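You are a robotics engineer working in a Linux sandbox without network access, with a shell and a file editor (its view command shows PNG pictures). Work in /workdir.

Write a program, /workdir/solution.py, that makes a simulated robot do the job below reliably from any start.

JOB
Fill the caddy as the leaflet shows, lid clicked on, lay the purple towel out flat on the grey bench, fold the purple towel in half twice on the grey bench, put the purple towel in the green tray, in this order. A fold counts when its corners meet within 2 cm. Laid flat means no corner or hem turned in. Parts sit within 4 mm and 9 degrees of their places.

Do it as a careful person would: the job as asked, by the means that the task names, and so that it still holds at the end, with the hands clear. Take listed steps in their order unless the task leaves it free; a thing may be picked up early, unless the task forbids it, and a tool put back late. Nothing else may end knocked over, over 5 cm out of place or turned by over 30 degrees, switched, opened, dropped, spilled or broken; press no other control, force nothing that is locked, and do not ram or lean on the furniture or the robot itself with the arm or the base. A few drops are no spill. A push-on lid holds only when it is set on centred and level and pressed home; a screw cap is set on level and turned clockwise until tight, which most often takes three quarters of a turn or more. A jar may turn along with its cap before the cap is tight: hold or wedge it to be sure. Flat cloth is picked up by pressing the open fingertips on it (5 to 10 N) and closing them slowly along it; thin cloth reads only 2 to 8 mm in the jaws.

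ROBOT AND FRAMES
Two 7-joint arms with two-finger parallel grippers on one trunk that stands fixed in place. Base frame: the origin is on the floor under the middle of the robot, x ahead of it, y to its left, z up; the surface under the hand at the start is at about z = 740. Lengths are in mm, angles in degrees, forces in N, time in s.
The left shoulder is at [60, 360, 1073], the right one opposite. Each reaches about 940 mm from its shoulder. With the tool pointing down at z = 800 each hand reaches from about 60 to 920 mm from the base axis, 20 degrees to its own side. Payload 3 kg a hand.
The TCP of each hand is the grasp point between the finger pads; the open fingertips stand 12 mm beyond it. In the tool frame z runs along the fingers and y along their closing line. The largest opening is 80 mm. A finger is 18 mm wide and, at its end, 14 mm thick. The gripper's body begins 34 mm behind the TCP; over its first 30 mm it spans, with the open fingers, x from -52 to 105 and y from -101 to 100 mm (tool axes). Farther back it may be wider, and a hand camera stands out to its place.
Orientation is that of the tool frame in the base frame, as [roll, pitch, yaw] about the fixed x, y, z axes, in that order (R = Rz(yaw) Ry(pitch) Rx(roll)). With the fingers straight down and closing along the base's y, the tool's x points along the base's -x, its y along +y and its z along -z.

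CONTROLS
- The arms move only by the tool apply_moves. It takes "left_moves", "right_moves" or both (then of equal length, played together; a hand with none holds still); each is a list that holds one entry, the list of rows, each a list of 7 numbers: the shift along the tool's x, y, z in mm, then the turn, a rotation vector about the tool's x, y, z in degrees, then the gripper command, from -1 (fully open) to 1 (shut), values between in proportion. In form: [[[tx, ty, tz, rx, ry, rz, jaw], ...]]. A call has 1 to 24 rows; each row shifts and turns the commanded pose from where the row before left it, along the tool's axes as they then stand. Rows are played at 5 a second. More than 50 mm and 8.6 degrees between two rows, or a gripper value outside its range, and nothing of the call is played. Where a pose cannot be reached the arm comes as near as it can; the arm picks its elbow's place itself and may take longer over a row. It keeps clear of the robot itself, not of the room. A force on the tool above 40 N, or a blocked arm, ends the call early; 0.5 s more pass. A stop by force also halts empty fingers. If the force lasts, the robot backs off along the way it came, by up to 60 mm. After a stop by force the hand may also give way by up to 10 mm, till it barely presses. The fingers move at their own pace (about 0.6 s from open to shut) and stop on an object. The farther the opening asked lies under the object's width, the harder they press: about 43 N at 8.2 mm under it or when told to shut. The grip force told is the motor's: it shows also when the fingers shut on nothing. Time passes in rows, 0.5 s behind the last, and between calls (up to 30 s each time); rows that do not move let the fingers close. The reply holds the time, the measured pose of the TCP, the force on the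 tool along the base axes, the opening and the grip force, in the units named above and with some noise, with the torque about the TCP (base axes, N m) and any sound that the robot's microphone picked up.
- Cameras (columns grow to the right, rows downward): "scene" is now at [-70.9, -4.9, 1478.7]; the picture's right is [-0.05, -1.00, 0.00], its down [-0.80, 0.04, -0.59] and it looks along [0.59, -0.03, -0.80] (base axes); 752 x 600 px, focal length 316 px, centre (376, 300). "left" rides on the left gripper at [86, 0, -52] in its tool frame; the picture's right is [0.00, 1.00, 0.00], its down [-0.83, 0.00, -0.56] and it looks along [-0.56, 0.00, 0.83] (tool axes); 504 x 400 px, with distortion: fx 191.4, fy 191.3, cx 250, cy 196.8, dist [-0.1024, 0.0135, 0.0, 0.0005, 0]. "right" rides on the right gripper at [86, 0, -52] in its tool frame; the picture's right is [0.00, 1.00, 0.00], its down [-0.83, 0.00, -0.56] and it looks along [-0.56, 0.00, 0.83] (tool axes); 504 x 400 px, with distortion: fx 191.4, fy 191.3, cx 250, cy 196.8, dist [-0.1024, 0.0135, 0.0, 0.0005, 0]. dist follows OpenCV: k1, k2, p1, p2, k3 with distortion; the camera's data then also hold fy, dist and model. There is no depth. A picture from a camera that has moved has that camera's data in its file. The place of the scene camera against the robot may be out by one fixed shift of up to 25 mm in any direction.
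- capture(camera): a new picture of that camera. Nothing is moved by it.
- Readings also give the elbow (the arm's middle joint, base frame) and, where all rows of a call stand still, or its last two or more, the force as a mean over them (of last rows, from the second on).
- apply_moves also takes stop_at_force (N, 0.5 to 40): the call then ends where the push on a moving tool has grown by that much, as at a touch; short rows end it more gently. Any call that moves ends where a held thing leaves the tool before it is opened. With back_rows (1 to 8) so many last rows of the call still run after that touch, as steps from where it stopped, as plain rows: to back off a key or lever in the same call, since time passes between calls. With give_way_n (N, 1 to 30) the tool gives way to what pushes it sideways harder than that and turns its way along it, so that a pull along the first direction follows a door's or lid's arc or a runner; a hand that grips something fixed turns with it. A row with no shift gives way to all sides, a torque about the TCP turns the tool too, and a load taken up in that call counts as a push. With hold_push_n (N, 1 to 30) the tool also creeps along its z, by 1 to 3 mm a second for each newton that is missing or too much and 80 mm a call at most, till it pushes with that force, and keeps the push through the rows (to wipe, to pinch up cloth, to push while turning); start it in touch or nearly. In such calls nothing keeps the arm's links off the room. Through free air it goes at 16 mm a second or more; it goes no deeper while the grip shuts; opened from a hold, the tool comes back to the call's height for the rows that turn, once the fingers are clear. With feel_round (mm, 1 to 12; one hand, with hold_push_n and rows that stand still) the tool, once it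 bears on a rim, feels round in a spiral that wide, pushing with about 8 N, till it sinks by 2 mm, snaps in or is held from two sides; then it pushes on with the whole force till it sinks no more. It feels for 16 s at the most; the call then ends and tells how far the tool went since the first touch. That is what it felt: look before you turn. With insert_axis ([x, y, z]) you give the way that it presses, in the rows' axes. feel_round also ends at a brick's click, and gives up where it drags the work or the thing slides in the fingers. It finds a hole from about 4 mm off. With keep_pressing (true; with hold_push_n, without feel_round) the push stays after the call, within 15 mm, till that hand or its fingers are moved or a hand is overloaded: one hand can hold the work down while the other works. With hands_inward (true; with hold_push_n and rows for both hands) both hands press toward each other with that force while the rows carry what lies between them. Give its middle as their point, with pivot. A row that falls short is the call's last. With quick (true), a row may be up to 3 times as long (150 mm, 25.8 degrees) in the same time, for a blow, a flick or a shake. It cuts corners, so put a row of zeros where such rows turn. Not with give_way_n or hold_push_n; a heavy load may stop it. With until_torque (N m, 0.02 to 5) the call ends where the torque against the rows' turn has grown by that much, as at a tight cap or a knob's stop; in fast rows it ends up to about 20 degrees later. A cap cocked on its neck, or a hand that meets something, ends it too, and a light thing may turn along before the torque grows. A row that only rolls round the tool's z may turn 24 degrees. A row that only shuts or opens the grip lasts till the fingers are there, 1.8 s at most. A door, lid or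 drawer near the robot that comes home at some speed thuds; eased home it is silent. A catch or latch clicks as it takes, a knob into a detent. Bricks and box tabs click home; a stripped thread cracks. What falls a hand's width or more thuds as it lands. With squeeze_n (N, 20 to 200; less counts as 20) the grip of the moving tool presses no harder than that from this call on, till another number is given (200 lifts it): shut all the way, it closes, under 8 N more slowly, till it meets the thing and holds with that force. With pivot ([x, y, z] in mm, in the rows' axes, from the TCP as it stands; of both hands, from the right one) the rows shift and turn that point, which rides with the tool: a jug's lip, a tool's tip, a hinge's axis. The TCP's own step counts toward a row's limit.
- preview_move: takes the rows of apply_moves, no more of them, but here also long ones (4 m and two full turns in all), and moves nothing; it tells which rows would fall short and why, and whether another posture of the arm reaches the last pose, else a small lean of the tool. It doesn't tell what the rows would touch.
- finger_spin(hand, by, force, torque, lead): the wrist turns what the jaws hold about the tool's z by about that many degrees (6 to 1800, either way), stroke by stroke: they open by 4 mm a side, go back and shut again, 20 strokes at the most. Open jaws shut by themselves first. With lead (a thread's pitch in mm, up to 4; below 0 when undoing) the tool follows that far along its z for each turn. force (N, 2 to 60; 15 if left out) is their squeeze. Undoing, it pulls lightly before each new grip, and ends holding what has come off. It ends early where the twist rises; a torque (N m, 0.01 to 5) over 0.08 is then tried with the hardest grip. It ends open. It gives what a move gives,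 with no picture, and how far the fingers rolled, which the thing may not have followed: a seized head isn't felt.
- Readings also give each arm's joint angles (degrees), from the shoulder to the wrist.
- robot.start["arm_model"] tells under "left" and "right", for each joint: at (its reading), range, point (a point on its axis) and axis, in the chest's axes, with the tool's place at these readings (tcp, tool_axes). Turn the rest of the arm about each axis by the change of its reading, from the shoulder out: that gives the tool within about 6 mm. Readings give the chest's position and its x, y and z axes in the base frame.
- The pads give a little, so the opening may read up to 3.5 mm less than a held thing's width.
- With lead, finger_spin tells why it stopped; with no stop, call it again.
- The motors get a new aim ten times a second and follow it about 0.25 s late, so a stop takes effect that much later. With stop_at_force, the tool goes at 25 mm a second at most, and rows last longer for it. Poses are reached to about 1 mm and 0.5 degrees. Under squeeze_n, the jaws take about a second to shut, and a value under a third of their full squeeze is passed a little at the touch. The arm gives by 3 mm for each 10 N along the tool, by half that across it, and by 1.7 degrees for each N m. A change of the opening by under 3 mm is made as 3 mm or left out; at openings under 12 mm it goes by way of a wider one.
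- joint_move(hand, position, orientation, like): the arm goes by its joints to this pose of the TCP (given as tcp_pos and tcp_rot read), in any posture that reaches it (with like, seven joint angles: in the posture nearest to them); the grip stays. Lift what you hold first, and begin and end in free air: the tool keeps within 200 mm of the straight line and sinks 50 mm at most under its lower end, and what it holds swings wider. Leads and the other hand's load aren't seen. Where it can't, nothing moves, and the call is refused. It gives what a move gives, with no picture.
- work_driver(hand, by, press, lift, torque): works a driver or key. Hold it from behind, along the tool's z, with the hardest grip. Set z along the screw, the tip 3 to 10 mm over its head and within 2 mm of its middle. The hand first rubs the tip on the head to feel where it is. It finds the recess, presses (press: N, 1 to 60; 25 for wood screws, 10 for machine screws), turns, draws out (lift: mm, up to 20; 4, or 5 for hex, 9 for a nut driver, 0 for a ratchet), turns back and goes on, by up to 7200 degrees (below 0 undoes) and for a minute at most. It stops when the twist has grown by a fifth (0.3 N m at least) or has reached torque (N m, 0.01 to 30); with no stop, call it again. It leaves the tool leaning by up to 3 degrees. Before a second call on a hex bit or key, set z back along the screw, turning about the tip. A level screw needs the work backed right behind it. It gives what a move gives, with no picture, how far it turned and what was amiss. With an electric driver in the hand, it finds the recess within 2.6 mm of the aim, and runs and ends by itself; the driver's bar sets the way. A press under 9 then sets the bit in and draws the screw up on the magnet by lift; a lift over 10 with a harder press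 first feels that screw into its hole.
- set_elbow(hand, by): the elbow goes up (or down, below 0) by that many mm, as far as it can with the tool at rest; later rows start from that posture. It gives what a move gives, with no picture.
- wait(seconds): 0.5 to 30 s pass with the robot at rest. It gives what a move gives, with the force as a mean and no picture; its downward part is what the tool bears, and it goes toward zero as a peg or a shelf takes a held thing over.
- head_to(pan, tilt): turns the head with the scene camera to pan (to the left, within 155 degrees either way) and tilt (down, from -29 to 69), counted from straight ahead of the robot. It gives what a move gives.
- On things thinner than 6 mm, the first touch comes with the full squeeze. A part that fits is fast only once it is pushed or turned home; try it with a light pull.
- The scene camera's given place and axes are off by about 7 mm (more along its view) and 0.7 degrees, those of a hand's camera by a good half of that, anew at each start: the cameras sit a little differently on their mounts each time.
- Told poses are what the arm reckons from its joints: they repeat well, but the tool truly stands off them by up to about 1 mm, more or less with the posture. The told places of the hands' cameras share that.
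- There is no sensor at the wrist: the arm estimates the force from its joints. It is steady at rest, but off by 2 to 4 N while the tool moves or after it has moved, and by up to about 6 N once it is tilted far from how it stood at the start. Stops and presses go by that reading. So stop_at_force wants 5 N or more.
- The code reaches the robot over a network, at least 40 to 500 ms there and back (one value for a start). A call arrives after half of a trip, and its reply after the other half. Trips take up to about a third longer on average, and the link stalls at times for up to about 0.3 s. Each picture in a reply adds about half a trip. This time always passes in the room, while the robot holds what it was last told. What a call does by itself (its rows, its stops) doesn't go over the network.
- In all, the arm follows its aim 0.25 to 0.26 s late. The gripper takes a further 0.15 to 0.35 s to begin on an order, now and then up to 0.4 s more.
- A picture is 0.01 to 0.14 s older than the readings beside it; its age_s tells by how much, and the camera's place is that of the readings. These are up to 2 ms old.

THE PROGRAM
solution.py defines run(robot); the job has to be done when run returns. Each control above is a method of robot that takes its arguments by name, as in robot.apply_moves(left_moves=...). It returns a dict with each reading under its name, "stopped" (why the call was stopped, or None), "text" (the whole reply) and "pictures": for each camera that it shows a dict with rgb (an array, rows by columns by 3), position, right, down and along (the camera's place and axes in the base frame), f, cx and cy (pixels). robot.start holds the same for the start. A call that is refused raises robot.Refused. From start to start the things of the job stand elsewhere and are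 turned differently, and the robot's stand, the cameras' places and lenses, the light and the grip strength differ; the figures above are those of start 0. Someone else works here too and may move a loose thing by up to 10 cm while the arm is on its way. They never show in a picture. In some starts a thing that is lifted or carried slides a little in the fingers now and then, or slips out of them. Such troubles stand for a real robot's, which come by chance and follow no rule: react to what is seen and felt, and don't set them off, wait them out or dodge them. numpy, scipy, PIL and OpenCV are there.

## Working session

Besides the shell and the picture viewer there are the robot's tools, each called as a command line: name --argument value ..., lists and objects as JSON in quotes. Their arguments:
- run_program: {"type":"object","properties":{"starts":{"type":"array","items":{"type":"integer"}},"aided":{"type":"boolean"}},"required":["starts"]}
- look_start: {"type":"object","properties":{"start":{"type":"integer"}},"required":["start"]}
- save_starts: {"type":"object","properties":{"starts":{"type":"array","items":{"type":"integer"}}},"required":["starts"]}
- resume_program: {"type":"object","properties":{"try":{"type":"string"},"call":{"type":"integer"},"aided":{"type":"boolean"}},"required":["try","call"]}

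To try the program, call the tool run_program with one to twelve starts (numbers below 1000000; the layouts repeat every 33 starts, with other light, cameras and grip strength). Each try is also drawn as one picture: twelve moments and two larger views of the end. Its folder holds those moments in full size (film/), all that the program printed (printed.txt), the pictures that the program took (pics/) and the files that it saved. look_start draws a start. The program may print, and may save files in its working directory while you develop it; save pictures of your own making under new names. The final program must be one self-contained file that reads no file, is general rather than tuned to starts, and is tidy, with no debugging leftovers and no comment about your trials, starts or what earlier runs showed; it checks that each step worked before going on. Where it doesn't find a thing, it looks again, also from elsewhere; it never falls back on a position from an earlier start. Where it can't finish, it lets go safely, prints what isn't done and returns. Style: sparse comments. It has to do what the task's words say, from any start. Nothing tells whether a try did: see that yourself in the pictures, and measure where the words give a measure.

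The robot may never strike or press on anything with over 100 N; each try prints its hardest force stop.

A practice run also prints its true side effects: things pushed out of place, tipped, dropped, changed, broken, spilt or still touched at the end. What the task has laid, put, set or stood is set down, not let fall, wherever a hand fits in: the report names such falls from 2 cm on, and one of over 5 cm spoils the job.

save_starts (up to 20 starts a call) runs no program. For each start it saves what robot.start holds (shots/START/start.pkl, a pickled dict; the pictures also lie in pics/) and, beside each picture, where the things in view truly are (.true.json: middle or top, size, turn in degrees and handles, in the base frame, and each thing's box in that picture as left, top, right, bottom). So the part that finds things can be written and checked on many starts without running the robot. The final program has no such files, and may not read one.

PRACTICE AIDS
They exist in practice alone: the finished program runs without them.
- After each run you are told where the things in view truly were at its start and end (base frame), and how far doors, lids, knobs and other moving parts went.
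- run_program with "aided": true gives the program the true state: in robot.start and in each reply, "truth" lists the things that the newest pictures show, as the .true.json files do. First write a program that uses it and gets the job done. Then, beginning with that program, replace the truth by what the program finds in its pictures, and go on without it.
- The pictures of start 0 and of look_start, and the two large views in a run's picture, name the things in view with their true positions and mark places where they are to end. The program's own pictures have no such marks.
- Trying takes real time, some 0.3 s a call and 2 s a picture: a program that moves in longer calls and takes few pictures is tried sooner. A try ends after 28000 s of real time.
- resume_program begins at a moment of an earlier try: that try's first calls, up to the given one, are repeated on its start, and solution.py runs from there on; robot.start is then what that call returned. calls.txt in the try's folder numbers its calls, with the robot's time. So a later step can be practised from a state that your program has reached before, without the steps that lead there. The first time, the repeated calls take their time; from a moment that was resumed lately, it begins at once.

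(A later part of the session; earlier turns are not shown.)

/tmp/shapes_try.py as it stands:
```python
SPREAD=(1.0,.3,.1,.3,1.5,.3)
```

```bash
cd /workdir; cat src/45_search.py src/50_parts.py src/80_job.py; cat mk.sh; cat dev/vars.py dev/hooks.py dev/th.py dev/f2.py dev/aid.py
```

```text
# ---------------------------------------------------------------- finding things

class Thing:
    """Its frame stands in the middle of its foot."""

    def __init__(self, name, pieces):
        self.name, self.pieces, self.pose = name, pieces, None
        self.points = np.vstack([piece.points for piece in pieces])
        self.height = float(self.points[:, 2].max())
        self.middle = vec(0, 0, self.height / 2)

    def stencils(self, rest, cell):
        """For each coloured piece: its colour, its height, and a stencil that answers to it as seen from above."""
        half = int(np.abs(rest(self.points)[:, :2]).max() / cell) + 6
        covered = np.zeros((2 * half + 1, 2 * half + 1), np.uint8)
        for piece in sorted(self.pieces, key=lambda piece: (-rest(piece.points)[:, 2].max(), piece.solid)):
            points = rest(piece.points)
            whole = cv2.fillConvexPoly(covered * 0, ((points[hull_order(points), :2] / cell + half) * 16).astype(np.int32), 1, cv2.LINE_8, 4)
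            inside, around = whole & ~covered, cv2.dilate(whole, np.ones((9, 9))) - cv2.dilate(whole, np.ones((3, 3)))
            covered |= whole
            if piece.colour and inside.sum() > 0.3 * whole.sum():
                yield piece.colour, round(points[:, 2].mean() / 3) * 3, (inside / inside.sum() - 0.8 * around / around.sum()).astype(np.float32)

    def search(self, views, room, turns, spread, cell=2.5):
        """The likeliest pose of the thing lying or standing in one of these ways, and how well it fits."""
        grid = np.stack(np.meshgrid(np.arange(250, 740, cell), np.arange(-650, 200, cell)), -1)
        floor = room.level(grid.reshape(-1, 2)).reshape(grid.shape[:2])
        maps, rests = {}, [Pose(-vec((R @ self.middle)[:2], (self.points @ R.T)[:, 2].min()), R) for R in turns]

        def evidence(colour, height):
            total, count = 0, 0
            for view in views:
                pixels = view.pixels(np.dstack([grid, floor + height]))
                within = np.all((pixels > 0) & (pixels < [view.val.shape[1], 0.82 * view.val.shape[0]]), axis=-1)
                light = np.clip(view.val / np.percentile(view.val, 80) - 0.5, 0, 1) if colour in PALE else 1
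                total, count = total + within * view.sample(view.likeness(colour) * light, pixels), count + within
            return (total / np.maximum(count, 1)).astype(np.float32)

        best, which = np.full(floor.shape, -1.0), np.zeros(floor.shape, int)
        for i, rest in enumerate(rests):
            answer = 0
            for colour, height, stencil in self.stencils(rest, cell):
                if (colour, height) not in maps:
                    maps[colour, height] = evidence(colour, height)
                answer = answer + cv2.filter2D(maps[colour, height], -1, stencil)
            best, which = np.maximum(best, answer), np.where(answer > best, i, which)
        for _, pose in room.screens(self.name, "caddy", "jar" if self.name == "lid" else ""):
            best[np.linalg.norm(grid - pose.p[:2], axis=-1) < 12] = -1
        found = []
        for _ in range(3):
            at = np.unravel_index(best.argmax(), best.shape)
            pose = rests[which[at]].shifted(vec(grid[at], floor[at]))
            found.append(fit(self.pieces, pose, views, spread, room.screens(self.name), Pose(pose(self.middle))))
            best[np.linalg.norm(grid - grid[at], axis=-1) < 18] = -1
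        return max(found, key=lambda one: one[1])


# ---------------------------------------------------------------- the caddy and its parts

CADDY_HEIGHT = 28.0
ANY_WAY = tuple(range(0, 360, 15))
STANDING, LOOSE, IN_SOCKET = (6, 6, 0.3, 0.2, 0.2, 6), (6, 6, 5, 6, 6, 6), (1.5, 1.5, 0.3, 3, 3, 2)


class Part(Thing):
    """Once a part is in place its frame lies like the caddy's, but for one of its turns.

    grip is the height that the fingertips go down to; a grasp is a yaw, a shift along the part and a width."""

    def __init__(self, name, pieces, pocket, depth, grip, grasps, turns=ANY_WAY, period=None, socket=None):
        super().__init__(name, pieces)
        self.depth, self.grip, self.grasps, self.turns, self.period, self.socket = depth, grip, grasps, turns, period, socket
        self.seat = vec(pocket, CADDY_HEIGHT - depth)
        self.pin = socket is not None

    def upright(self):
        return [yawed(angle) for angle in range(0, self.period or 1, 10)]

    def toppled(self):
        droop = 5.5 if self.name == "brush" else 0
        step = 4 if self.height > 100 else 12
        return [yawed(angle) @ turn([0, 90 - droop, 0]) for angle in range(0, 360, step)]


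def all_round(width):
    return [(yaw, 0, width) for yaw in ANY_WAY]


def make_caddy():
    def pocket(x, y, *half):
        return Piece((cuboid(*half, CADDY_HEIGHT) if half[1:] else ring(half[0], CADDY_HEIGHT)) + [x, y, 0])

    return Thing("caddy", [Piece(cuboid(50, 105, 0, CADDY_HEIGHT), "wood"), pocket(-20, 72, 22), pocket(-20, 12, 13.5, 13.5), pocket(-20, -60, 13, 36),
                           pocket(28, 78, 3, 10.5), pocket(28, 30, 4), pocket(28, -16, 5.5), pocket(28, -72, 13)])


def make_parts():
    """In the leaflet's order."""
    jar = [Piece(lathe((1, 19.5), (3, 20), (27, 20)), "white"), Piece(lathe((27, 18.6), (34.5, 18.6)), "white"), Piece(ring(16.2, 35), "cream")]
    lid = [Piece(lathe((0, 21), (11, 21), (12.3, 20.3)), "leaf"), Piece(ring(16, 12.5), "white")]
    bottle = [Piece(cuboid(12.5, 12.5, 1, 35.5), "amber"), Piece(lathe((40, 8), (66, 7.5)), "white")]
    stick = [Piece(lathe((0, 1.2), (8, 2.5), (105, 2.5), (110, 1)), "wood")]
    file = [Piece(np.vstack([cuboid(2, 9, 0, 106), cuboid(1.5, 5.5, 110.5)]), "red")]
    brush = [Piece(lathe((1, 10.8), (42, 11)), "maroon"), Piece(lathe((42, 11), (63, 17), (73, 15.4)), "pink")]
    pen = [Piece(lathe((0, 2.8), (35, 4), (85, 3.9)), "blue"), Piece(lathe((85, 3.3), (100, 1.3))), Piece(lathe((100, 0.7), (111, 0.7)))]
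    block_grasps = [(yaw, shift, 24) for yaw in (90, 270) for shift in (0, -18, 18)] + [(0, 0, 70), (180, 0, 70)]
    return [
        Part("jar", jar, (-20, 72), 12, 15, all_round(40)),
        Part("lid", lid, (-20, 72), -17, 2, all_round(42)),
        Part("block", [Piece(cuboid(11.8, 34.8, 0.3, 24), "mint")], (-20, -60), 12, 15.5, block_grasps, (0, 180), 180),
        Part("bottle", bottle, (-20, 12), 12, 46, all_round(15), (0,), 90),
        Part("stick", stick, (28, 30), 24, 72, all_round(5), socket=0),
        Part("file", file, (28, 78), 24, 72, [(0, 0, 18), (180, 0, 18)], (0, 180), 180, socket=38),
        Part("brush", brush, (28, -72), 12, 54, all_round(33)),
        Part("pen", pen, (28, -16), 24, 70, all_round(8), socket=-39),
    ]


class Grasp:
    def __init__(self, part, yaw, shift, width, pitch, higher):
        sag = TIP * abs(np.cos(np.radians(pitch))) + 9 * abs(np.sin(np.radians(pitch)))
        self.tool = Pose([0, shift, part.grip + higher + sag], down(yaw, pitch))
        self.width, self.opening = width, min(80.0, width + 11)
        self.cost = 0.15 * abs(pitch) + 0.1 * abs(shift) + 0.2 * higher + 18 * (width > 60)
        self.shut = 0.76 * width if part.name == "block" else 0.0

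    def holds(self, hand):
        if self.shut:
            return hand.grip > 2.5
        return max(2.0, self.width - 5) < hand.gap < self.width + 2


# ---------------------------------------------------------------- the job

def stand_clear(rig, room):
    """Sets down what a hand may still hold, and takes both hands away."""
    for hand in (rig.left, rig.right):
        try:
            if hand.opening == 0 and hand.gap > 1.3:
                hand.move(hand.aim.at_height(BENCH + 25), mm=5, stop_at_force=6)
                hand.move(*[(hand.aim, min(80, hand.gap + 20))] * 3, hand.aim.shifted(60 * UP))
            room.park(hand)
        except (Trouble, rig.robot.Refused):
            hand.move(hand.aim.at_height(max(hand.aim.p[2], BENCH + 200)))


def run(robot):
    rig = Rig(robot)
    room = Room(rig)
    undone = []
    for name, stage in (("filling the caddy", Filling), ("folding the towel and putting it away", Folding)):
        stand_clear(rig, room)
        try:
            stage(rig, room).run()
        except (Trouble, robot.Refused) as trouble:
            undone.append(f"{name}: {trouble}")
    stand_clear(rig, room)
    say("Not done: " + "; ".join(undone) if undone else "Done.")
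#!/bin/bash
cd /workdir; fs=""; for f in "$@"; do fs="$fs dev/$f.py"; done; cat src/*.py dev/aid.py $fs dev/guard.py > solution.py; python3 dev/names.py solution.py && echo built; ls runs | tail -1
VARS = {}
NAMES = dict(jar='hand cream jar', lid='cream jar lid', block='sanding block', bottle='nail oil bottle', file='nail file', stick='cuticle stick', brush='dusting brush', pen='dotting pen')
np.set_printoptions(precision=1, suppress=True, linewidth=200)
def last_truth(name):
    for t in LOG[-1][2].get('truth', []):
        if t['name'] == name and 'centre' in t: return t
def ypr(R): return '%d/%d' % (heading(np.cross(R[:, 1], UP)), np.degrees(np.arctan2(R[2, 0], -R[2, 2])))
def hook(cls, name, after=None):
    f = getattr(cls, name)
    def g(self, *a, **k):
        old = TAG[0]; p = next((x for x in a if isinstance(x, Thing)), None)
        TAG[0] = ((p.name + ' ') if p else '') + name
        try:
            r = f(self, *a, **k)
            if after: after(self, r, *a)
            return r
        except Trouble as e:
            print('>> TROUBLE', TAG[0], e); raise
        except Slip:
            if name == 'carry': print('>> NOTE slip', TAG[0], self.hand.pose.p, self.hand.gap)
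            raise
        finally: TAG[0] = old
    setattr(cls, name, g)
def _close(self, r, part):
    t = last_truth(NAMES[part.name]); c = last_truth('wooden caddy'); s = ''
    if t and part.pose is not None:
        s = 'err %s tilt %.1f/%s' % (part.pose(part.middle) - t['centre'], part.pose.tilt, t['tilt'])
        if part.period: s += ' yaw %.1f' % wrap(heading(part.pose.R[:, 0]) - t['yaw'] - 90, 360 if part.name == 'bottle' and self.label_known else part.period)
        if c: s += ' true miss %s' % (np.array(t['centre']) - c['centre'] - part.seat - part.middle + [0, 0, 14])
    print('>> CLOSE', part.name, r, '%.2f' % SCORE[0], s)
SCORE = [0]
_measure = Filling.measure
def measure(self, part, views):
    r = _measure(self, part, views); SCORE[0] = r[1]
    if 'still' in TAG[0]: print('   measure', len(views), '%.2f' % r[1], r[0](part.middle) - part.pose(part.middle), 'tilt %.1f' % r[0].tilt)
    return r
Filling.measure = measure
hook(Filling, 'close_look', _close)
hook(Filling, 'calibrate', lambda s, r: print('>> MOUNT', s.hand.mount, s.caddy.pose.p))
hook(Filling, 'plan', lambda s, r, p, g: print('>> PLAN', p.name, '%.0f' % r[0], r[1] and (ypr((p.pose * r[1].tool).R), ypr((r[2] * r[1].tool).R), r[1].width, r[1].tool.p)))
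hook(Filling, 'in_hand', lambda s, r, p, g, held, v: print('>> INHAND', p.name, '%.2f' % r[1], 'foot', r[0].p - held.p, 'turn', turn_of(r[0].R @ held.R.T)))
hook(Filling, 'still_there', lambda s, r, *a: r or print('>> NOT THERE'))
hook(Filling, 'pick_up', lambda s, r, p, g: r is None and print('>> MISSED', p.name))
for n in ('survey', 'find', 'find_label', 'put_in', 'set_down', 'carry', 'overlook', 'press_lid', 'lean', 'let_go', 'install', 'find_caddy'): hook(Filling, n)
_track = Filling.track_caddy
def track(self, view, screens=()):
    old = self.caddy.pose; r = _track(self, view, screens); print('   caddy', r, old.offset_to(self.caddy.pose)); return r
Filling.track_caddy = track

hook(Filling, 'disturbed', lambda s, r: r and print('>> NOTE disturbed', [p.name for p in r]))
hook(Filling, 'candidates', lambda s, r, p, v: print('>> NOTE candidates', p.name, [(q(p.middle).round().tolist(), round(q.tilt)) for q in r], last_truth(NAMES[p.name]) and (last_truth(NAMES[p.name])['centre'], last_truth(NAMES[p.name])['tilt'])))
_lower = Filling.lower_in
def lower_in(self, *a):
    n = self.hand.rig.n; r = _lower(self, *a)
    if not r or self.hand.rig.n - n > 9: print('>> NOTE lower_in', TAG[0], r, 'calls', self.hand.rig.n - n, (self.hand.pose.p - a[0].p))
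    return r
Filling.lower_in = lower_in
_review = Filling.review
def review(self, views, doubt=0.35):
    old = {n: p.pose for n, p in self.parts.items()}; _review(self, views, doubt)
    for n, p in self.parts.items():
        if doubt < 1 and p.pose is not old[n]: print('>> NOTE review', n, old[n] and old[n].p, p.pose.p, last_truth(NAMES[n]) and last_truth(NAMES[n])['centre'])
Filling.review = review
_withdraw = Room.withdraw
Room.withdraw = lambda s, h: (print('>> NOTE withdraw', TAG[0]), _withdraw(s, h))[1]
def tt(r=None):
    t = truth(r or LOG[-1][2], 'purple towel')
    return (np.array(t['own_corners']), t['lies_open'], t['top_z']) if t else (None, 0, 0)
def thook(name, after=None):
    f = getattr(Folding, name)
    def g(self, *a, **k):
        old = TAG[0]; TAG[0] = (old + ' ' + name).strip()
        try:
            r = f(self, *a, **k)
            if after: after(self, r, *a)
            return r
        except (Slip, Trouble) as e:
            print('>> FAIL', TAG[0], repr(e), [h.gap for h in self.hands]); raise
        finally: TAG[0] = old
    setattr(Folding, name, g)
def ii(a): return str(np.round(a).astype(int).tolist()).replace(' ', '')
def _see(self, r, *a):
    c, lo, top = tt(); s = '%s y%.0f b%.0f a%.2f' % (ii(r.size), r.yaw, r.bluntness(), area(r.edge) / LENGTH / WIDTH)
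    if c is not None:
        d = (c[:, :2] - c[1, :2]) @ r.axes
        if lo < 0.35: s += ' | PACK B%s C%s D%s z%s spread %.0f' % (ii(d[2]), ii(d[3]), ii(d[0]), ii(c[[1, 2, 3, 0], 2] - 740), max(norm(p - q) for p in d for q in d))
        elif r.size[0] < 200: s += ' | STRIP right %s left %s z%s' % (ii(d[2]), ii(d[3] - d[0]), ii(c[2:, 2] - 740))
        elif lo > 0.6: s += ' | FLAT %s near %.0f' % (ii(c - [self.near, self.middle, 740]), self.near)
    print('>> SEE #%d' % self.rig.n, s, lo, top - 740)
thook('see_towel', _see)
def _tray(s, r):
    t = truth(LOG[-1][2], 'green tray'); print('TRAY', r.size, t and (r.centre - t['centre'][:2], round(wrap(r.yaw - t['yaw'], 90), 1)))
thook('see_tray', _tray)
thook('unmoved', lambda s, r, h: r or print('>> MOVED'))
thook('pinch', lambda s, r, g, *a: print('GAPS', TAG[0], [h.gap for h in g]))
for n in ('spread', 'shake_out', 'fold_across', 'fold_along', 'draw_in', 'recover'): thook(n)
_c2 = Rig.call
WALL = [None]
def _live(self, control, **kw):
    r = _c2(self, control, **kw)
    if control != 'capture' and TAG[0]:
        c = tt(r)[0]
        if c is not None: print('     live', ii(c), tt(r)[2])
        if WALL[0]:
            m = self.right.chain.outermost(self.right.joints) - WALL[0].wall
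            if m < 12: print('>> WALL #%d' % self.n, round(m))
    return r
Rig.call = _live

_carry = Folding.carry
def carry(self, ways, mm, least=1.3):
    if 'caddy' in self.room.floors:
        for h, w in ways.items():
            m = min(self.room.clearance(p(gripper_points(10)), ['behind']) for p in w)
            if m < 12: print('>> CLEAR', TAG[0], h.name, round(m))
    try: return _carry(self, ways, mm, least)
    finally:
        e = max(norm(h.pose.offset_to(h.aim)[:3]) for h in ways)
        if e > 5: print('>> SHORT', TAG[0], round(e))
Folding.carry = carry
_frun = Filling.run
def frun(self):
    try: _frun(self)
    finally:
        self.room.look_from(self.hand, [eye_at(self.caddy.pose([-40, 0, 240]), down(0, 20))])
        c = last_truth('wooden caddy'); C = Pose([*c['centre'][:2], 748], yawed(c['yaw'] + 90)); s = []
        for p in self.parts.values():
            t = last_truth(NAMES[p.name])
            s.append('%s %s' % (p.name, t and '%s t%.0f%s' % (ii(C.inv()(t['centre']) - p.seat - p.middle), t['tilt'], ' y%.0f' % wrap(t['yaw'] - c['yaw'], 360 / len(p.turns)) if p.period else '')))
        print('>> END t=%.0f' % self.hand.rig.state['t'], '; '.join(s))
        WALL[0] = self.room
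Filling.run = frun
_ledge = Patch.ledge
def ledge(self, *a):
    r = _ledge(self, *a); print('LEDGE', r); return r
Patch.ledge = ledge


# ---- dev aids
import time, pickle
T0 = time.time()
LOG = []
TAG = ['']
_call = Rig.call
SKIP = ('t:', 'left_', 'right_', 'chest', 'head pan', 'taken', 'hardest', 'stops so')
def _traced(self, control, **kw):
    try:
        r = _call(self, control, **kw)
    except Exception as e:
        print('   REFUSED', control, e, flush=True); raise
    self.n = getattr(self, 'n', 0) + 1
    if control == 'capture':
        LOG.append((TAG[0], kw['camera'], dict(r), {k: v for k, v in self.state.items() if k not in ('pictures', 'arm_model')}))
        return r
    if not VERBOSE[0]: return r
    hs = [h for h in ('left', 'right') if h + '_moves' in kw or kw.get('hand') == h]
    opts = {k: v for k, v in kw.items() if not k.endswith('_moves') and k not in ('hand', 'position', 'orientation', 'like')}
    s = self.state
    print('#%d' % self.n, TAG[0], control[:5], opts or '', 't=%.1f' % s['t'], 'STOP' if r.get('stopped') else '',
          *['| %s p%s f%s gap %.1f gf %.0f q%s e%d' % (h[0], s[h + '_tcp_pos'], [round(x) for x in s[h + '_wrist_force']], s[h + '_finger_gap'], s[h + '_grasp_force'], [round(x) for x in s[h + '_joint angles']], s[h + '_elbow'][1]) for h in hs], 'real %.0f' % (time.time() - T0), flush=True)
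    for l in r['text'].split('\n'):
        if l.strip() and not l.startswith(SKIP) and 'joints allow' not in l: print('   !', l.split('; the commanded')[0][:400], flush=True)
    return r
VERBOSE = [True]
Rig.call = _traced
def tag(t): TAG[0] = t
def truth(r, name):
    for t in r.get('truth', []):
        if t['name'] == name and ('centre' in t or 'box' in t): return t
def save_log(name='log.pkl'): pickle.dump(LOG, open(name, 'wb'))
_init = Rig.__init__
def _resume_init(self, robot):
    if 'left_tcp_pos' not in robot.start or 'arm_model' not in robot.start:
        st = dict(robot.wait(seconds=0.5)); st['arm_model'] = pickle.loads(bytes.fromhex(ARM_MODEL)); robot.start = st
    _init(self, robot)
Rig.__init__ = _resume_init
ARM_MODEL = '80027d71002858040000006c65667471017d7102285802000000617471035d71042847403cb5c28f5c28f647403e1eb851eb851f473fe6b851eb851eb847405560000000000047bfd33333333333334740501147ae147ae147403d70a3d70a3d7165580500000072616e676571055d7106285d71072847c064800000000000474064800000000000655d71082847c058c00000000000474058c00000000000655d71092847c064800000000000474064800000000000655d710a28474018000000000000474065c00000000000655d710b2847c064800000000000474064800000000000655d710c2847c040800000000000474066600000000000655d710d2847c06a20000000000047405dc0000000000065655805000000706f696e74710e5d710f285d71102847404e000000000000474076800000000000470000000000000000655d71112847404e000000000000474076800000000000470000000000000000655d711228474068e33333333333474071bccccccccccd47407114cccccccccd655d71132847407053333333333347406f13333333333347406cfccccccccccd655d7114284740828e666666666647404e8ccccccccccd47406189999999999a655d7115284740828e666666666647404e8ccccccccccd47406189999999999a655d711628474084f4cccccccccd47403199999999999a474040c00000000000656558040000006178697371175d7118285d71192847000000000000000047000000000000000047bff0000000000000655d711a28473fdebedfa43fe5c9473fec10624dd2f1aa470000000000000000655d711b2847bfdc2a9930be0ded473fcedc5d6388659547bfebae147ae147ae655d711c28473fdf58e219652bd4473febe5c91d14e3bd47bf79652bd3c36113655d711d2847bfe91d14e3bcd35b473fdc6a7ef9db22d1473fdbac710cb295ea655d711e28473fdf79a6b50b0f28473febdcc63f14120647bf56f0068db8bac7655d711f2847bf4d7dbf487fcb92473f6205bc01a36e2f473ff000000000000065655806000000736c6964657371205d7121288989898989898965580300000074637071225d712328474084f5999999999a4740314ccccccccccd47c050a000000000006558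09000000746f6f6c5f6178657371245d7125285d71262847bff0000000000000473f33a92a3055326147bf4d7dbf487fcb92655d712728473f33a92a30553261473ff000000000000047bf6205bc01a36e2f655d712828473f4d7dbf487fcb9247bf6205bc01a36e2f47bff00000000000006565755805000000726967687471297d712a2868035d712b2847bfe6b851eb851eb847c03635c28f5c28f6473fc0a3d70a3d70a44740618fae147ae148473faeb851eb851eb847404edeb851eb851f47bfe33333333333336568055d712c285d712d2847c064800000000000474064800000000000655d712e2847c058c00000000000474058c00000000000655d712f2847c064800000000000474064800000000000655d713028474018000000000000474065c00000000000655d71312847c064800000000000474064800000000000655d71322847c040800000000000474066600000000000655d71332847c06a20000000000047405dc000000000006565680e5d7134285d71352847404e00000000000047c076800000000000470000000000000000655d71362847404e00000000000047c076800000000000470000000000000000655d71372847c04dc0000000000047c076680000000000474072480000000000655d713828474030e6666666666647c07674cccccccccd4740743b3333333333655d713928474078a1999999999a47c076b3333333333347406ad00000000000655d713a28474078a1999999999a47c076b3333333333347406ad00000000000655d713b2847407e21999999999a47c076c3333333333347405ad9999999999a656568175d713c285d713d28470000000000000000470000000000000000473ff0000000000000655d713e28473f8999999999999a473fefff2e48e8a71e470000000000000000655d713f2847bfd832ca57a786c2473f73404ea4a8c155473feda027525460aa655d714028473f85182a9930be0e473fefff2e48e8a71e47bf4d7dbf487fcb92655d714128473fec2de00d1b717647bf8374bc6a7ef9db47bfde52bd3c361134655d714228473f85e9e1b089a027473fefff2e48e8a71e470000000000000000655d71432847bf33a92a3055326147000000000000000047bff0000000000000656568205d714428898989898989896568225d71452847407e21999999999a47c076c3333333333347401d99999999999a6568245d7146285d71472847bff0000000000000473f33a92a30553261473f33a92a30553261655d714828473f33a92a30553261473ff0000000000000470000000000000000655d71492847bf33a92a3055326147000000000000000047bff0000000000000656575752e'
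import os, re, builtins
START = int(re.search(r'start(\d+)', os.getcwd()).group(1)) if re.search(r'start(\d+)', os.getcwd()) else 0
_out = open('out.txt', 'w')
def print(*a, flush=True): builtins.print(*a, file=_out, flush=True)
RUN = int(re.search(r'(\d+)_start', os.getcwd()).group(1)) if re.search(r'(\d+)_start', os.getcwd()) else 0
```

```bash
cd /workdir; cat src/70_towel.py; cat dev/h1.py; cat dev/x1.py; cat r.sh
```

```text
# ---------------------------------------------------------------- the towel

LENGTH, WIDTH = 335.0, 278.0
PURPLE, GREEN = (268, 22, 0.17), (140, 32, 0.11)
FROM_HEM, FROM_SIDE = 19.5, 22.0


class Patch:
    """The outline of something flat, anticlockwise and in steps of 2 mm, with the smallest box round it."""

    def __init__(self, view, blob, z):
        self.view, self.z = view, z
        edge = view.on_level(outline(blob), z)
        edge = ndimage.gaussian_filter1d(edge, 1.0, axis=0, mode="wrap")
        edge = edge if cv2.contourArea(edge.astype(np.float32), True) > 0 else edge[::-1]
        edge = np.vstack([edge, edge[:1]])
        run = vec(0, np.cumsum(np.linalg.norm(np.diff(edge, axis=0), axis=1)))
        self.edge = np.stack([np.interp(np.arange(0, run[-1], 2), run, axis) for axis in edge.T], 1)
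        self.frame(wrap(cv2.minAreaRect(self.edge.astype(np.float32))[2], 90))

    def frame(self, yaw):
        self.yaw, self.axes = yaw, yawed(yaw)[:2, :2]
        local = self.edge @ self.axes
        self.low, self.high = np.percentile(local, 2, axis=0), np.percentile(local, 98, axis=0)
        self.size, self.centre = self.high - self.low, self.axes @ (self.low + self.high) / 2
        return self

    def side(self, outward, offset=0.0):
        """Where the outline is met on going outward from the middle, or from a point that is offset from it."""
        start = self.centre + offset
        along = (self.edge - start) @ outward
        near = (np.abs((self.edge - start) @ across(outward)) < 30) & (along > 0)
        return start + outward * (np.median(along[near]) if near.any() else along.max())

    def ledge(self, outward, offset):
        """How wide a band of a lower layer shows along this side; it lies in the upper one's shade."""
        start = self.centre + offset
        near = (np.abs((self.edge - start) @ across(outward)) < 25) & ((self.edge - start) @ outward > 0)
        if not near.any():
            return 0.0
        insets = np.arange(1, 36, 0.5)
        points = ndimage.uniform_filter1d(self.edge, 15, axis=0, mode="wrap")[near, None] - insets[:, None] * outward
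        light = np.log(self.view.sample(self.view.rgb, self.view.pixels(np.dstack([points, np.full(points.shape[:2], self.z)]))).mean((0, 2)))
        rise = light[8:] - light[:-8]
        return float(insets[rise.argmax() + 4]) if rise.max() > 0.06 and rise.argmax() > 0 else 0.0

    def bluntness(self):
        """How far the outline stays away from the corners of its box."""
        local = self.edge @ self.axes
        return max(np.linalg.norm(local - corner, axis=1).min() for corner in itertools.product(*zip(self.low, self.high)))

    def corners(self):
        """For each square corner: how far along the outline it lies, its point, and the heading that halves it."""
        ahead, behind = (np.roll(self.edge, k, 0) - self.edge for k in (-16, 16))
        angles = np.degrees(np.arctan2(behind[:, 1], behind[:, 0]) - np.arctan2(ahead[:, 1], ahead[:, 0])) % 360
        found = []
        for i in np.flatnonzero((angles == ndimage.minimum_filter1d(angles, 31, mode="wrap")) & (np.abs(angles - 90) < 35)):
            arms = [self.edge.take(i + sense * np.arange(4, 22), 0, mode="wrap") for sense in (1, -1)]
            ways = [unit(arm[-6:].mean(0) - arm[:6].mean(0)) for arm in arms]
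            if abs(ways[0] @ ways[1]) < 0.6:
                normals = np.array([across(way) for way in ways])
                point = np.linalg.solve(normals, [arm.mean(0) @ normal for arm, normal in zip(arms, normals)])
                if norm(point - self.edge[i]) < 10:
                    found.append((2.0 * i, point, heading(ways[0] + ways[1])))
        return found

    def near_corners(self):
        """The left and the right corner of a short hem that lies open towards the robot, or None."""
        pairs = []
        for (start, left, left_inward), (end, right, right_inward) in itertools.permutations(self.corners(), 2):
            excess, askew = (end - start) % (2 * len(self.edge)) - WIDTH, wrap(heading(left - right) - 90)
            if abs(excess) < 30 and norm(left - right) > 180 and abs(askew) < 60:
                pairs.append((abs(excess) + abs(askew) / 3, (left, left_inward), (right, right_inward)))
        return min(pairs, key=lambda pair: pair[0])[1:] if pairs else None


def leaning(pose, way, lean):
    """The pose with the hand's body tipped towards a way, so that the fingers point back."""
    return Pose(pose.p, turn(vec(lean * across(way), 0)) @ pose.R)


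class Folding:
    """Spreads the towel beside the board, folds it twice and draws it into the tray."""

    def __init__(self, rig, room):
        self.rig, self.room, self.hands = rig, room, (rig.left, rig.right)
        board = room.floors["board"].hull
        self.near, self.board_edge = board[:, 0].min() + 5, board[:, 1].max()
        self.middle = self.board_edge + 18 + WIDTH / 2
        self.towel = self.tray = None
        self.steady = False

    def choose_lane(self):
        """Between the board and the tray, and not too near the right shoulder."""
        spare = self.see_tray().edge[:, 1].min() - self.board_edge - WIDTH
        wish = max(30, self.rig.right.chain.shoulder[1] + 150 - self.board_edge)
        self.middle = self.board_edge + max(8, min(wish, spare - 36)) + WIDTH / 2

    # -------- looking

    def observe(self, hand, colour, centre, height, level):
        """The outline of the largest thing of a colour, looking again until the whole of it shows."""
        self.room.park(self.hands[hand is self.rig.left])
        for step in ((0, 0), (0, 0), (0, 120), (100, -60), (0, 0)):
            eye = vec(centre + step, BENCH + height)
            view = self.room.look_from(hand, [eye_at(eye, down(yaw, 20)) for yaw in (0, -25 * hand.chain.side)])
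            for blob in blobs(view.coloured(*colour), 1500)[:1]:
                patch = Patch(view, blob, BENCH + level)
                around = patch.centre + 1.06 * (patch.edge - patch.centre)
                if view.shows(np.c_[around, np.full(len(around), BENCH + level)]).all():
                    return patch
                centre = patch.centre
            height = min(height + 60, 440)
        return None

    def see_towel(self, centre, height=340, level=5, hand=None):
        before, self.towel = self.towel, self.observe(hand or self.rig.right, PURPLE, centre, height, level)
        if self.towel is None:
            raise Trouble("the towel is not to be seen")
        self.steady = before is not None and norm(before.centre - self.towel.centre) + norm(before.size - self.towel.size) < 5
        return self.towel

    def see_tray(self):
        centre = self.tray.centre if self.tray else vec(self.near + 165, self.middle + 330)
        for height in (330, 420):
            tray = self.observe(self.rig.left, GREEN, centre, height, 17)
            if tray and np.abs(np.sort(tray.size) - [210, 250]).max() < 18:
                self.tray = tray
                return tray
        raise Trouble("the tray is not to be seen")

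    def unmoved(self, hand):
        """Whether the towel's edge still runs past this hand where it was seen."""
        view, edge = hand.look(), self.towel.edge
        normals = np.array([unit(across(step)) for step in np.roll(edge, -4, 0) - np.roll(edge, 4, 0)])
        close = np.linalg.norm(edge - view.tool.p[:2], axis=1) < 85
        for inset in (10, -14):
            points = np.c_[edge + inset * normals, np.full(len(edge), BENCH + 6)][close]
            points = points[view.shows(points)]
            if len(points) > 10 and abs(view.sample(view.coloured(*PURPLE), view.pixels(points)[None]).mean() - (inset > 0)) > 0.4:
                return False
        return True

    # -------- holding

    @staticmethod
    def above(hand, pose, height):
        """A pose that much higher, and far enough from the shoulder for the elbow's range."""
        away = pose.p[:2] - hand.chain.shoulder[:2]
        return pose.shifted(vec(unit(away) * max(0, 340 - norm(away)), height))

    def pinch(self, strokes, opening, least, push=7.5):
        """Presses the open fingers on the cloth, closes them slowly while each hand goes through its stroke, and lifts a little."""
        for hand in self.hands:
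            if hand not in strokes:
                self.room.park(hand)
        for hand, (first, last) in reversed(strokes.items()):
            hand.jaws(opening)
            self.room.travel(hand, self.above(hand, first, 80), [first.shifted(20 * UP), first, last])
        if not (self.steady or all(self.unmoved(hand) for hand in strokes)):
            raise Slip
        self.rig.move({hand: [first.shifted(20 * UP), first] for hand, (first, _) in strokes.items()}, mm=25)
        shares = vec(np.zeros(4), np.linspace(0, 1, int(opening / 3.3))[1:], 1, 1)
        ways = {hand: [(first.nudged(share * first.offset_to(last)).shifted(0.1 * (i % 2) * first.R[:, 0]), opening * (1 - share))
                       for i, share in enumerate(shares)] for hand, (first, last) in strokes.items()}
        if self.rig.move(ways, hold_push_n=push)["stopped"]:
            self.rig.move({hand: [(hand.aim, 0)] * 3 for hand in strokes})
        self.carry({hand: [hand.aim.at_height(BENCH + 48)] for hand in strokes}, 15, least)

    @staticmethod
    def scoop(edge, inward, depth, opening, leans, level, gap):
        """A stroke in which one finger pins the cloth that far in, while the other sweeps its edge up against it."""
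        upright = Pose(vec(edge + depth * inward, BENCH + level), down(wrap(heading(across(inward)), 180)))
        side = np.sign(upright.R[:2, 1] @ inward)
        return [leaning(upright, inward, -lean) * Pose([0, -side * width / 2, -TIP]) for lean, width in zip(leans, (opening, gap))]

    def carry(self, ways, mm, least=1.3):
        if self.rig.move(ways, mm=mm)["stopped"] or any(hand.gap < least for hand in ways):
            raise Slip

    def let_go(self, hands, opening):
        self.rig.move({hand: [(hand.aim, opening)] * 3 + [self.above(hand, hand.aim, 70)] for hand in hands}, mm=25)

    def abreast(self, stations):
        """Ways for both hands along the towel's sides; a station is an x, a height and a lean towards the far side."""
        # The left hand also tips outward, to keep the wrists apart.
        turns = down(-90, -7), down(np.copysign(90, self.rig.right.yaw))
        return {hand: [leaning(Pose([x, self.middle + hand.chain.side * (WIDTH / 2 - FROM_SIDE + 2), BENCH + z], R), toward(0), lean)
                       for x, z, lean in stations] for hand, R in zip(self.hands, turns)}

    def trail(self, hand):
        """Lays the towel down by the one corner that is held, so that its hems come into view."""
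        side = hand.chain.side
        way = [(330, -30, 1160), (300, -15, 1110), (35, 115, BENCH + 22)]
        hand.move(*[Pose([self.near + x, self.middle + side * y, z], down(-60 * side)) for x, y, z in way], mm=25)
        self.let_go([hand], 45)

    def recover(self):
        """Sets down whatever the fingers still hold."""
        holding = [hand for hand in self.hands if hand.opening == 0 and hand.gap > 1.3]
        for hand in self.hands:
            if hand not in holding:
                hand.move((self.above(hand, hand.aim, 40), 45))
                self.room.park(hand)
        if len(holding) == 1 and holding[0].aim.p[2] > BENCH + 130:
            self.trail(holding[0])
        elif holding:
            self.rig.move({hand: [hand.aim.at_height(BENCH + 30)] for hand in holding}, mm=20)
            self.let_go(holding, 45)

    def attempt(self, step, *things):
        try:
            step(*things)
            return True
        except Slip:
            self.recover()
            return False

    # -------- the steps

    def lies_flat(self, towel):
        return np.abs(towel.size - [LENGTH + 2, WIDTH + 1]).max() < 10 and towel.bluntness() < 18 and area(towel.edge) > 0.95 * LENGTH * WIDTH

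    def spread(self, towel):
        """Hangs the towel by its near corners and drapes it on the bench from the far side."""
        corners = towel.near_corners()
        if corners is None:
            return self.shake_out(towel)
        strokes = {}
        for hand, (point, inward) in zip(self.hands, corners):
            ahead = inward + 45 * hand.chain.side
            along = ahead - 90 * hand.chain.side
            strokes[hand] = [Pose(vec(point + FROM_HEM * toward(ahead) + FROM_SIDE * toward(along), BENCH + 19), down(along))] * 2
        for push in (4.5, 3.5, 5.5, 2.5) if abs(towel.size[0] - LENGTH / 2) < 25 else (7.5,):
            self.pinch(strokes, 40, 3.0, push)
            if max(hand.gap for hand in self.hands) < 5.4:
                break
            self.rig.move({hand: [hand.aim.at_height(BENCH + 21)] + [(hand.aim.at_height(BENCH + 21), 40)] * 3 for hand in self.hands}, mm=15)
            self.steady = True
        else:
            raise Slip
        x = self.near + 50
        self.carry(self.abreast([(x + 130, 355, 0), (x + 322, 355, 0)]), 32)
        self.carry(self.abreast([(x + 305, 310, 0), (x + 250, 287, 0), (x, 45, 20)]), 20)
        self.rig.move({hand: [(hand.aim, 60)] * 3 for hand in self.hands})
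        self.rig.move(self.abreast([(x - 7, 32, 15), (x - 52, 25, 15)]), mm=15)
        self.rig.move({hand: [self.above(hand, hand.aim, 70)] for hand in self.hands}, mm=25)

    def shake_out(self, towel):
        """Where no hem lies open: draws the towel out by one corner, or by its nearest point."""
        tip = towel.edge[towel.edge[:, 0].argmin()]
        _, point, inward = min(towel.corners(), key=lambda corner: corner[1][0], default=(0, tip, heading(towel.centre - tip)))
        hand = self.hands[int(point[1] < towel.centre[1])]
        self.pinch({hand: [Pose(vec(point + 30 * toward(inward), BENCH + 19), down(wrap(inward + 90, 180)))] * 2}, 40, 3.0)
        self.trail(hand)

    def fold_across(self, towel, shifts):
        """Lifts the towel by the middle of its sides, lays the two hanging halves down on each other and smooths the fold."""
        ahead, strokes = towel.axes[:, 0], {}
        for hand, shift in zip(self.hands, shifts):
            outward = hand.chain.side * towel.axes[:, 1]
            hems = [towel.side(sense * ahead, 95 * outward) for sense in (1, -1)]
            point = towel.side(outward) - FROM_SIDE * outward + ((np.mean(hems, axis=0) - towel.centre) @ ahead + shift) * ahead
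            strokes[hand] = [Pose(vec(point, BENCH + 19), down(towel.yaw - 90))] * 2
        self.pinch(strokes, 45, 3.0)
        x = self.near + 25
        self.carry(self.abreast([(self.near + LENGTH / 2, 190, 0), (x, 190, 15)]), 20)
        self.carry(self.abreast([(x + 15, 168, 15), (x + 60, 140, 15), (x + 160, 62, 22), (x + 180, 26, 22)]), 15)
        self.rig.move({hand: [(hand.aim, opening) for opening in (13, 21, 30, 30, 30)] for hand in self.hands})
        self.rig.move(self.abreast([(x + 215, 28, 22), (x + 220, 75, 22), (x + 205, 150, 10)]), mm=12)

    def lay_and_fold(self):
        """Spreads the towel until it lies flat and folds it, and does both again while the hems do not meet well."""
        lane, half = vec(self.near + LENGTH / 2, self.middle), vec(self.near + 120, self.middle)
        # The near half comes to lie on top, where it has the shorter way.
        towel, shifts, folds = self.see_towel(lane), np.full(2, -8.3), 0
        for _ in range(16):
            if not self.lies_flat(towel):
                self.attempt(self.spread, towel)
            elif self.attempt(self.fold_across, towel, shifts):
                towel, folds = self.see_towel(half, 260, 8), folds + 1
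                ledges = np.array([towel.ledge(-towel.axes[:, 0], 100 * hand.chain.side * towel.axes[:, 1]) for hand in self.hands])
                miss = np.hypot(ledges.max() + 2.5, towel.ledge(towel.axes[:, 1], -45 * towel.axes[:, 0]) + 5)
                halved = np.all(np.abs(towel.size - [LENGTH / 2 + 3, WIDTH + 6]) < 11) and towel.bluntness() < 20
                if halved and (miss < 15.5 and ledges[1] > 0 or miss < 19 and folds >= 3):
                    return towel
                shifts += 1.5 * (ledges > 15) - 1.5 * (ledges == 0)
                continue
            towel = self.see_towel(lane)
        raise Trouble("the towel could not be laid flat and folded")

    def fold_along(self, towel):
        """Carries the left end of the strip over to the right one."""
        hand, way = self.rig.right, -towel.axes[:, 1]
        end = towel.side(-way) - 4 * towel.axes[:, 0]
        self.pinch({hand: self.scoop(end, way, 30, 38, (6, 12), 12, 5)}, 38, 3.9)
        stations = [(70, 90, 0), (WIDTH / 2, 110, 5), (228, 90, 10), (253, 56, 12)]
        self.carry({hand: [leaning(Pose(vec(end + on * (way - 0.008 * towel.axes[:, 0]), BENCH + z), down(towel.yaw)), way, lean) for on, z, lean in stations]}, 20)
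        hand.move(*[(hand.aim, 35)] * 3, hand.aim.shifted(vec(25 * way, 20)), hand.aim.shifted(vec(25 * way, 80)), mm=15)

    def draw_in(self, towel, tray):
        """Takes the pack by its second fold and draws it over the tray's rim."""
        hand, way, inward = self.rig.left, towel.axes[:, 1], tray.axes[:, 1]
        self.pinch({hand: self.scoop(towel.side(way), -way, 38, 52, (10, 25), 22, 10)}, 52, 6.5, 10)
        rim = tray.size[1] / 2
        stations = [(-rim, 60)] * bool((tray.centre - hand.aim.p[:2]) @ inward > rim) + [(0, 60), (48, 42)]
        self.carry({hand: [hand.aim.at_height(BENCH + 60)] + [Pose(vec(tray.centre + on * inward, BENCH + z), down(tray.yaw)) for on, z in stations]}, 18)
        self.let_go([hand], 40)

    def run(self):
        self.choose_lane()
        towel = self.lay_and_fold()
        for _ in range(4):
            self.attempt(self.fold_along, towel)
            towel = self.see_towel(towel.centre - [0, 60], 260, 12)
            if towel.size[1] < WIDTH - 30:
                break
        for _ in range(3):
            self.attempt(self.draw_in, towel, self.see_tray())
            towel = self.see_towel(self.tray.centre, 300, 14, self.rig.left)
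            if np.all(np.abs((towel.edge - self.tray.centre) @ self.tray.axes) < self.tray.size / 2):
                return
        raise Trouble("the towel does not lie in the tray")
def run(robot):
    rig = Rig(robot); room = Room(rig); F = Filling(rig, room)
    Folding.V.update(VARS.get(START, {})); print('>> VAR', VARS.get(START))
    try:
        room.park(rig.left)
        F.survey(); WALL[0] = room
        Folding(rig, room).run()
    except Trouble as e: print('>> TROUBLE', e)
def fold_across(self, towel, e=(0, 0), z=26, lean=22, op=30, shift=0, sweep=35, zs=28, side=0, o=45):
    ahead, strokes = towel.axes[:, 0], {}
    for hand in self.hands:
        outward = hand.chain.side * towel.axes[:, 1]
        hems = [towel.side(sense * ahead, 95 * outward) for sense in (1, -1)]
        on = (np.mean(hems, axis=0) - towel.centre) @ ahead + (e if np.isscalar(e) else e[hand is self.rig.right])
        point = towel.side(outward) - FROM_SIDE * outward + on * ahead
        strokes[hand] = [Pose(vec(point, BENCH + 19), down(towel.yaw - 90))] * 2
    self.pinch(strokes, o, 3.0)
    def ab(st, dy=0):
        return {hand: [leaning(Pose([x, self.middle + dy + hand.chain.side * (WIDTH / 2 - FROM_SIDE + 2), BENCH + z], down(-90)), toward(0), l) for x, z, l in st] for hand in self.hands}
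    x = self.near + 30
    self.carry(ab([(self.near + LENGTH / 2, 190, 0), (x, 190, 15)], -side), 20)
    def st(t):
        c = tt(self.rig.state)[0]
        if c is not None: NOTE.append('%s %s%s' % (t, ii(c[2, :2] - c[1, :2]), ii(c[3, :2] - c[0, :2])))
    self.carry(ab([(x + 15, 168, 15), (x + 60, 140, 15)], -side), 15)
    self.carry(ab([(x + 160, 62, lean), (x + 180, z, lean)]), 15)
    st('held')
    end = x + 180 + shift
    zz = z - shift * np.tan(np.radians(lean)) * (shift > 0)
    w = ab([(end, zz, lean)])
    self.rig.move({hand: [(hand.aim.nudged(k * hand.aim.offset_to(w[hand][0])), 4 + (op - 4) * k) for k in (0.33, 0.67, 1, 1, 1)] for hand in self.hands})
    self.rig.move(ab(([(end + sweep, zs, lean)] if sweep else []) + [(end + sweep + 5, 75, lean), (end + sweep - 10, 150, 10)]), mm=12)
NOTE = []
def run(robot):
    rig = Rig(robot); room = Room(rig); F = Filling(rig, room)
    room.park(rig.left); F.survey(); WALL[0] = room
    T = Folding(rig, room); T.choose_lane()
    lane, half = vec(T.near + LENGTH / 2, T.middle), vec(T.near + 125, T.middle)
    towel = T.see_towel(lane)
    for var in VARS[START]:
        for k in range(4):
            if T.lies_flat(towel): break
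            T.attempt(T.spread, towel); towel = T.see_towel(lane)
        else: print('>> RES no flat'); return
        gaps = ''.join(l.split('pinch')[-1].strip() for l in open('out.txt').read().split('>> RES')[-1].split('\n') if l.startswith('GAPS'))
        NOTE.clear(); tag('x')
        ok = T.attempt(lambda: fold_across(T, towel, **var)); tag('')
        towel = T.see_towel(half, 260, 8); c, lo, top = tt(); d = (c[:, :2] - c[1, :2]) @ towel.axes
        print('>> RES sp%d%s' % (k, gaps.replace(' ', '')), str(var).replace("'", '').replace(' ', ''), *NOTE, 'END', ii(d[2]), ii(d[3] - d[0]), 'top %d' % (top - 740), ii(towel.size))
#!/bin/bash
cd /workdir; date +%T; for d in runs/$1*; do echo "== $d"; grep -hE '>> (RES|NOTE|CRASH|FAIL|TROUBLE|MOVED)|   ! ' $d/out.txt | cut -c4-${2:-260}; done
```

```bash
cd /workdir; cat dev/off.py; cat dev/o4.py; echo ------; cat dev/o5.py; ls /tmp/cases.pkl; ls runs | awk -F_ '{print $1}' | uniq -c | tail -22 | tr '\n' ';'; du -sh runs; df -h /workdir | tail -1
```

```text
"""offline helpers"""
import glob,pickle,types,sys
src=''.join(open(f).read() for f in sorted(glob.glob('/workdir/src/*.py')))
open('/tmp/allsrc.py','w').write(src); sys.path.insert(0,'/tmp')
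from allsrc import *
def pose_of(rd,h): return Pose(rd[h+'_tcp_pos'],Rotation.from_euler('xyz',rd[h+'_tcp_rot'],degrees=True).as_matrix())
def load(d):
    L=pickle.load(open(d+'/log.pkl','rb')); hands={h:types.SimpleNamespace(mount=np.zeros(6),casts=[],name=h) for h in('left','right')}; out=[]
    for tag,cam,rep,rd in L:
        if cam=='scene': continue
        v=View(rep['pictures'][cam],hands[cam],pose_of(rd,cam),rd[cam+'_finger_gap']); v.tag=tag; v.cam=cam; v.rd=rd; v.truth={t['name']:t for t in rep.get('truth',[]) if 'centre' in t}; out.append(v)
    return out
def start_views(s):
    st=pickle.load(open('/workdir/shots/%d/start.pkl'%s,'rb'))
    return [View(st['pictures'][h],types.SimpleNamespace(mount=np.zeros(6),casts=[],name=h),pose_of(st,h),80) for h in('left','right')]
TRUTH=pickle.load(open('/workdir/truth.pkl','rb'))
def runs(p): return sorted(glob.glob('/workdir/runs/%s*'%p),key=lambda s:int(s.split('start')[1]))
def bgr(v): return np.clip(v.rgb[...,::-1],0,255).astype(np.uint8).copy()
def tile(ims,cols,sc=1,name='/workdir/pics/a.png'):
    h=max(i.shape[0] for i in ims); w=max(i.shape[1] for i in ims)
    ims=[cv2.copyMakeBorder(i,0,h-i.shape[0],0,w-i.shape[1],0) for i in ims]
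    while len(ims)%cols: ims.append(ims[0]*0)
    im=np.vstack([np.hstack(ims[i:i+cols]) for i in range(0,len(ims),cols)])
    cv2.imwrite(name,cv2.resize(im,None,fx=sc,fy=sc,interpolation=cv2.INTER_AREA if sc<1 else cv2.INTER_CUBIC))
np.set_printoptions(precision=1,suppress=True,linewidth=200)
from o3 import *
caddy=make_caddy(); P={p.name:p for p in make_parts()}; W=dict(file=18,pen=8,stick=5)
exec(open('/tmp/shapes_try.py').read())
rows=[[],[]]
for d,n,vs,pick,tries in cases():
    if n!=sys.argv[1] or len(vs)<2: continue
    part=P[n]; v=vs[-1]; tool=v.tool; gap=v.rd['right_finger_gap']; held=tool.inv()*Pose(tool.p-[0,0,pick[2]-750])
    for r,u in zip(rows,vs):
        squash=[1,min(1,(gap+1)/W[n]),1]
        pieces=[Piece(held.inv()(held(pc.points)*squash),pc.colour) for pc in part.pieces]
        pose,score=fit(pieces,u.tool*held,[u],SPREAD,(),u.tool,(5,2.5,1.2,1))
        S=5; im=cv2.resize(np.clip(bgr(u)*1.3,0,255).astype(np.uint8),None,fx=S,fy=S,interpolation=cv2.INTER_CUBIC)
        px=(u.pixels(pose(pieces[0].points))+.5)*S-.5; cv2.polylines(im,[px[hull_order(px)].astype(np.int32)],True,(0,255,0),1)
        c=(u.pixels(pose([[0,0,0.]]))[0]*S).astype(int); im=im[c[1]-130:c[1]+200,c[0]-70:c[0]+70].copy(); cv2.putText(im,d[1:].replace('_start',' '),(2,14),0,.5,(0,255,255),1); r.append(im)
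tile(rows[0]+rows[1],len(rows[0]))
------
from o3 import *
caddy=make_caddy(); P={p.name:p for p in make_parts()}; W=dict(file=18,pen=8,stick=5); RF=dict(file=2,pen=1.5,stick=.8)
def foot_swing(part,held,view,k=10):
    angles=np.arange(-9,9.01,.25); tool=view.tool
    feet=np.array([turn([0,a,0])@held.p for a in angles])
    pts=tool(feet[:,None]+[RF[part.name],0,0]+np.linspace(-.2,.2,3)[:,None]*[0,W[part.name],0])
    px=view.pixels(pts)
    col=np.log(view.sample(view.rgb,px).mean(1)+12); like=view.sample(view.likeness(part.pieces[0].colour),px).mean(1)
    # angle grows towards the camera: beyond the end
    own=np.log(view.sample(view.rgb,view.pixels(tool(held(np.c_[np.zeros((8,2)),np.linspace(14,28,8)])))[None])[0].mean(0)+12)
    d=col-own; d-=.6*d.mean(1,keepdims=True); unlike=np.minimum(np.linalg.norm(d,axis=1)/.35,1)
    cost=np.cumsum(unlike-.5); i=cost.argmin()
    slope=np.linalg.norm(np.gradient(ndimage.gaussian_filter1d(np.exp(col),1.5,axis=0),axis=0),axis=1)*np.exp(-((np.arange(len(angles))-i)/7.)**2)
    j=slope.argmax()
    return angles[i],angles[j],unlike
for name in sys.argv[1].split(','):
    res=[]
    for d,n,vs,pick,tries in cases():
        if n!=name: continue
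        part=P[n]; v=vs[-1]; tool=v.tool; gap=v.rd['right_finger_gap']
        if 'wooden caddy' not in v.truth: continue
        held=tool.inv()*Pose(tool.p-[0,0,pick[2]-750])
        C,sc=fit(caddy.pieces,Pose([*v.truth['wooden caddy']['centre'][:2],748]),[v],(3,3,.5,.2,.2,2),[(pc,tool*held) for pc in part.pieces],reaches=(5,2.5,1.2,1))
        hole=C(part.seat+[0,0,24]); est=[]
        for u in vs:
            squash=[1,min(1,(gap+1)/W[n]),1]
            pieces=[Piece(held.inv()(held(pc.points)*squash),pc.colour) for pc in part.pieces]
            pose,score=fit(pieces,u.tool*held,[u],(.05,.5,.05,.7,.05,.3),(),u.tool,(5,2.5,1.2,1)); h=u.tool.inv()*pose
            a,b,un=foot_swing(part,h,u); est.append([turn([0,x,0])@h.p for x in (a,b)])
        ax=tool.R[:2,1]; ax=np.array([across(unit(ax)),unit(ax)])*[[np.sign(across(unit(ax))@tool.R[:2,0])],[1]]
        off=lambda t,foot:(ax@(Pose(t,tool.R)(foot)-hole)[:2])
        ok=tries[-1][2]<tries[0][2]-15 or len(tries)==1
        row=[off(tries[-1 if ok else 0],f)[0] for f in (held.p,est[0][0],est[0][1],est[1][0],est[1][1])]
        print(d,'pitch %3.0f'%np.degrees(np.arctan2(tool.R[2,0],-tool.R[2,2])),'OK' if ok else 'no',np.array(row),'fails rel',[round(off(t,held.p)[0]-off(tries[-1],held.p)[0],1) for t in tries[:-1][:3]], 'y',np.array([off(tries[-1],e[1])[1] for e in est]))
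        if ok and len(tries)<8: res.append(row)
    print(name,np.mean(res,0),np.std(res,0))
/tmp/cases.pkl
      1 029;      1 030;      1 031;      1 032;      1 033;      1 034;      4 035;     12 036;      3 037;      3 038;      3 039;      3 040;      4 041;      6 042;      4 043;      6 044;      3 045;      6 046;      2 047;      2 048;      3 049;      3 050;3.1G	runs
/dev/vda        252G  5.0G   77G   7% /
```

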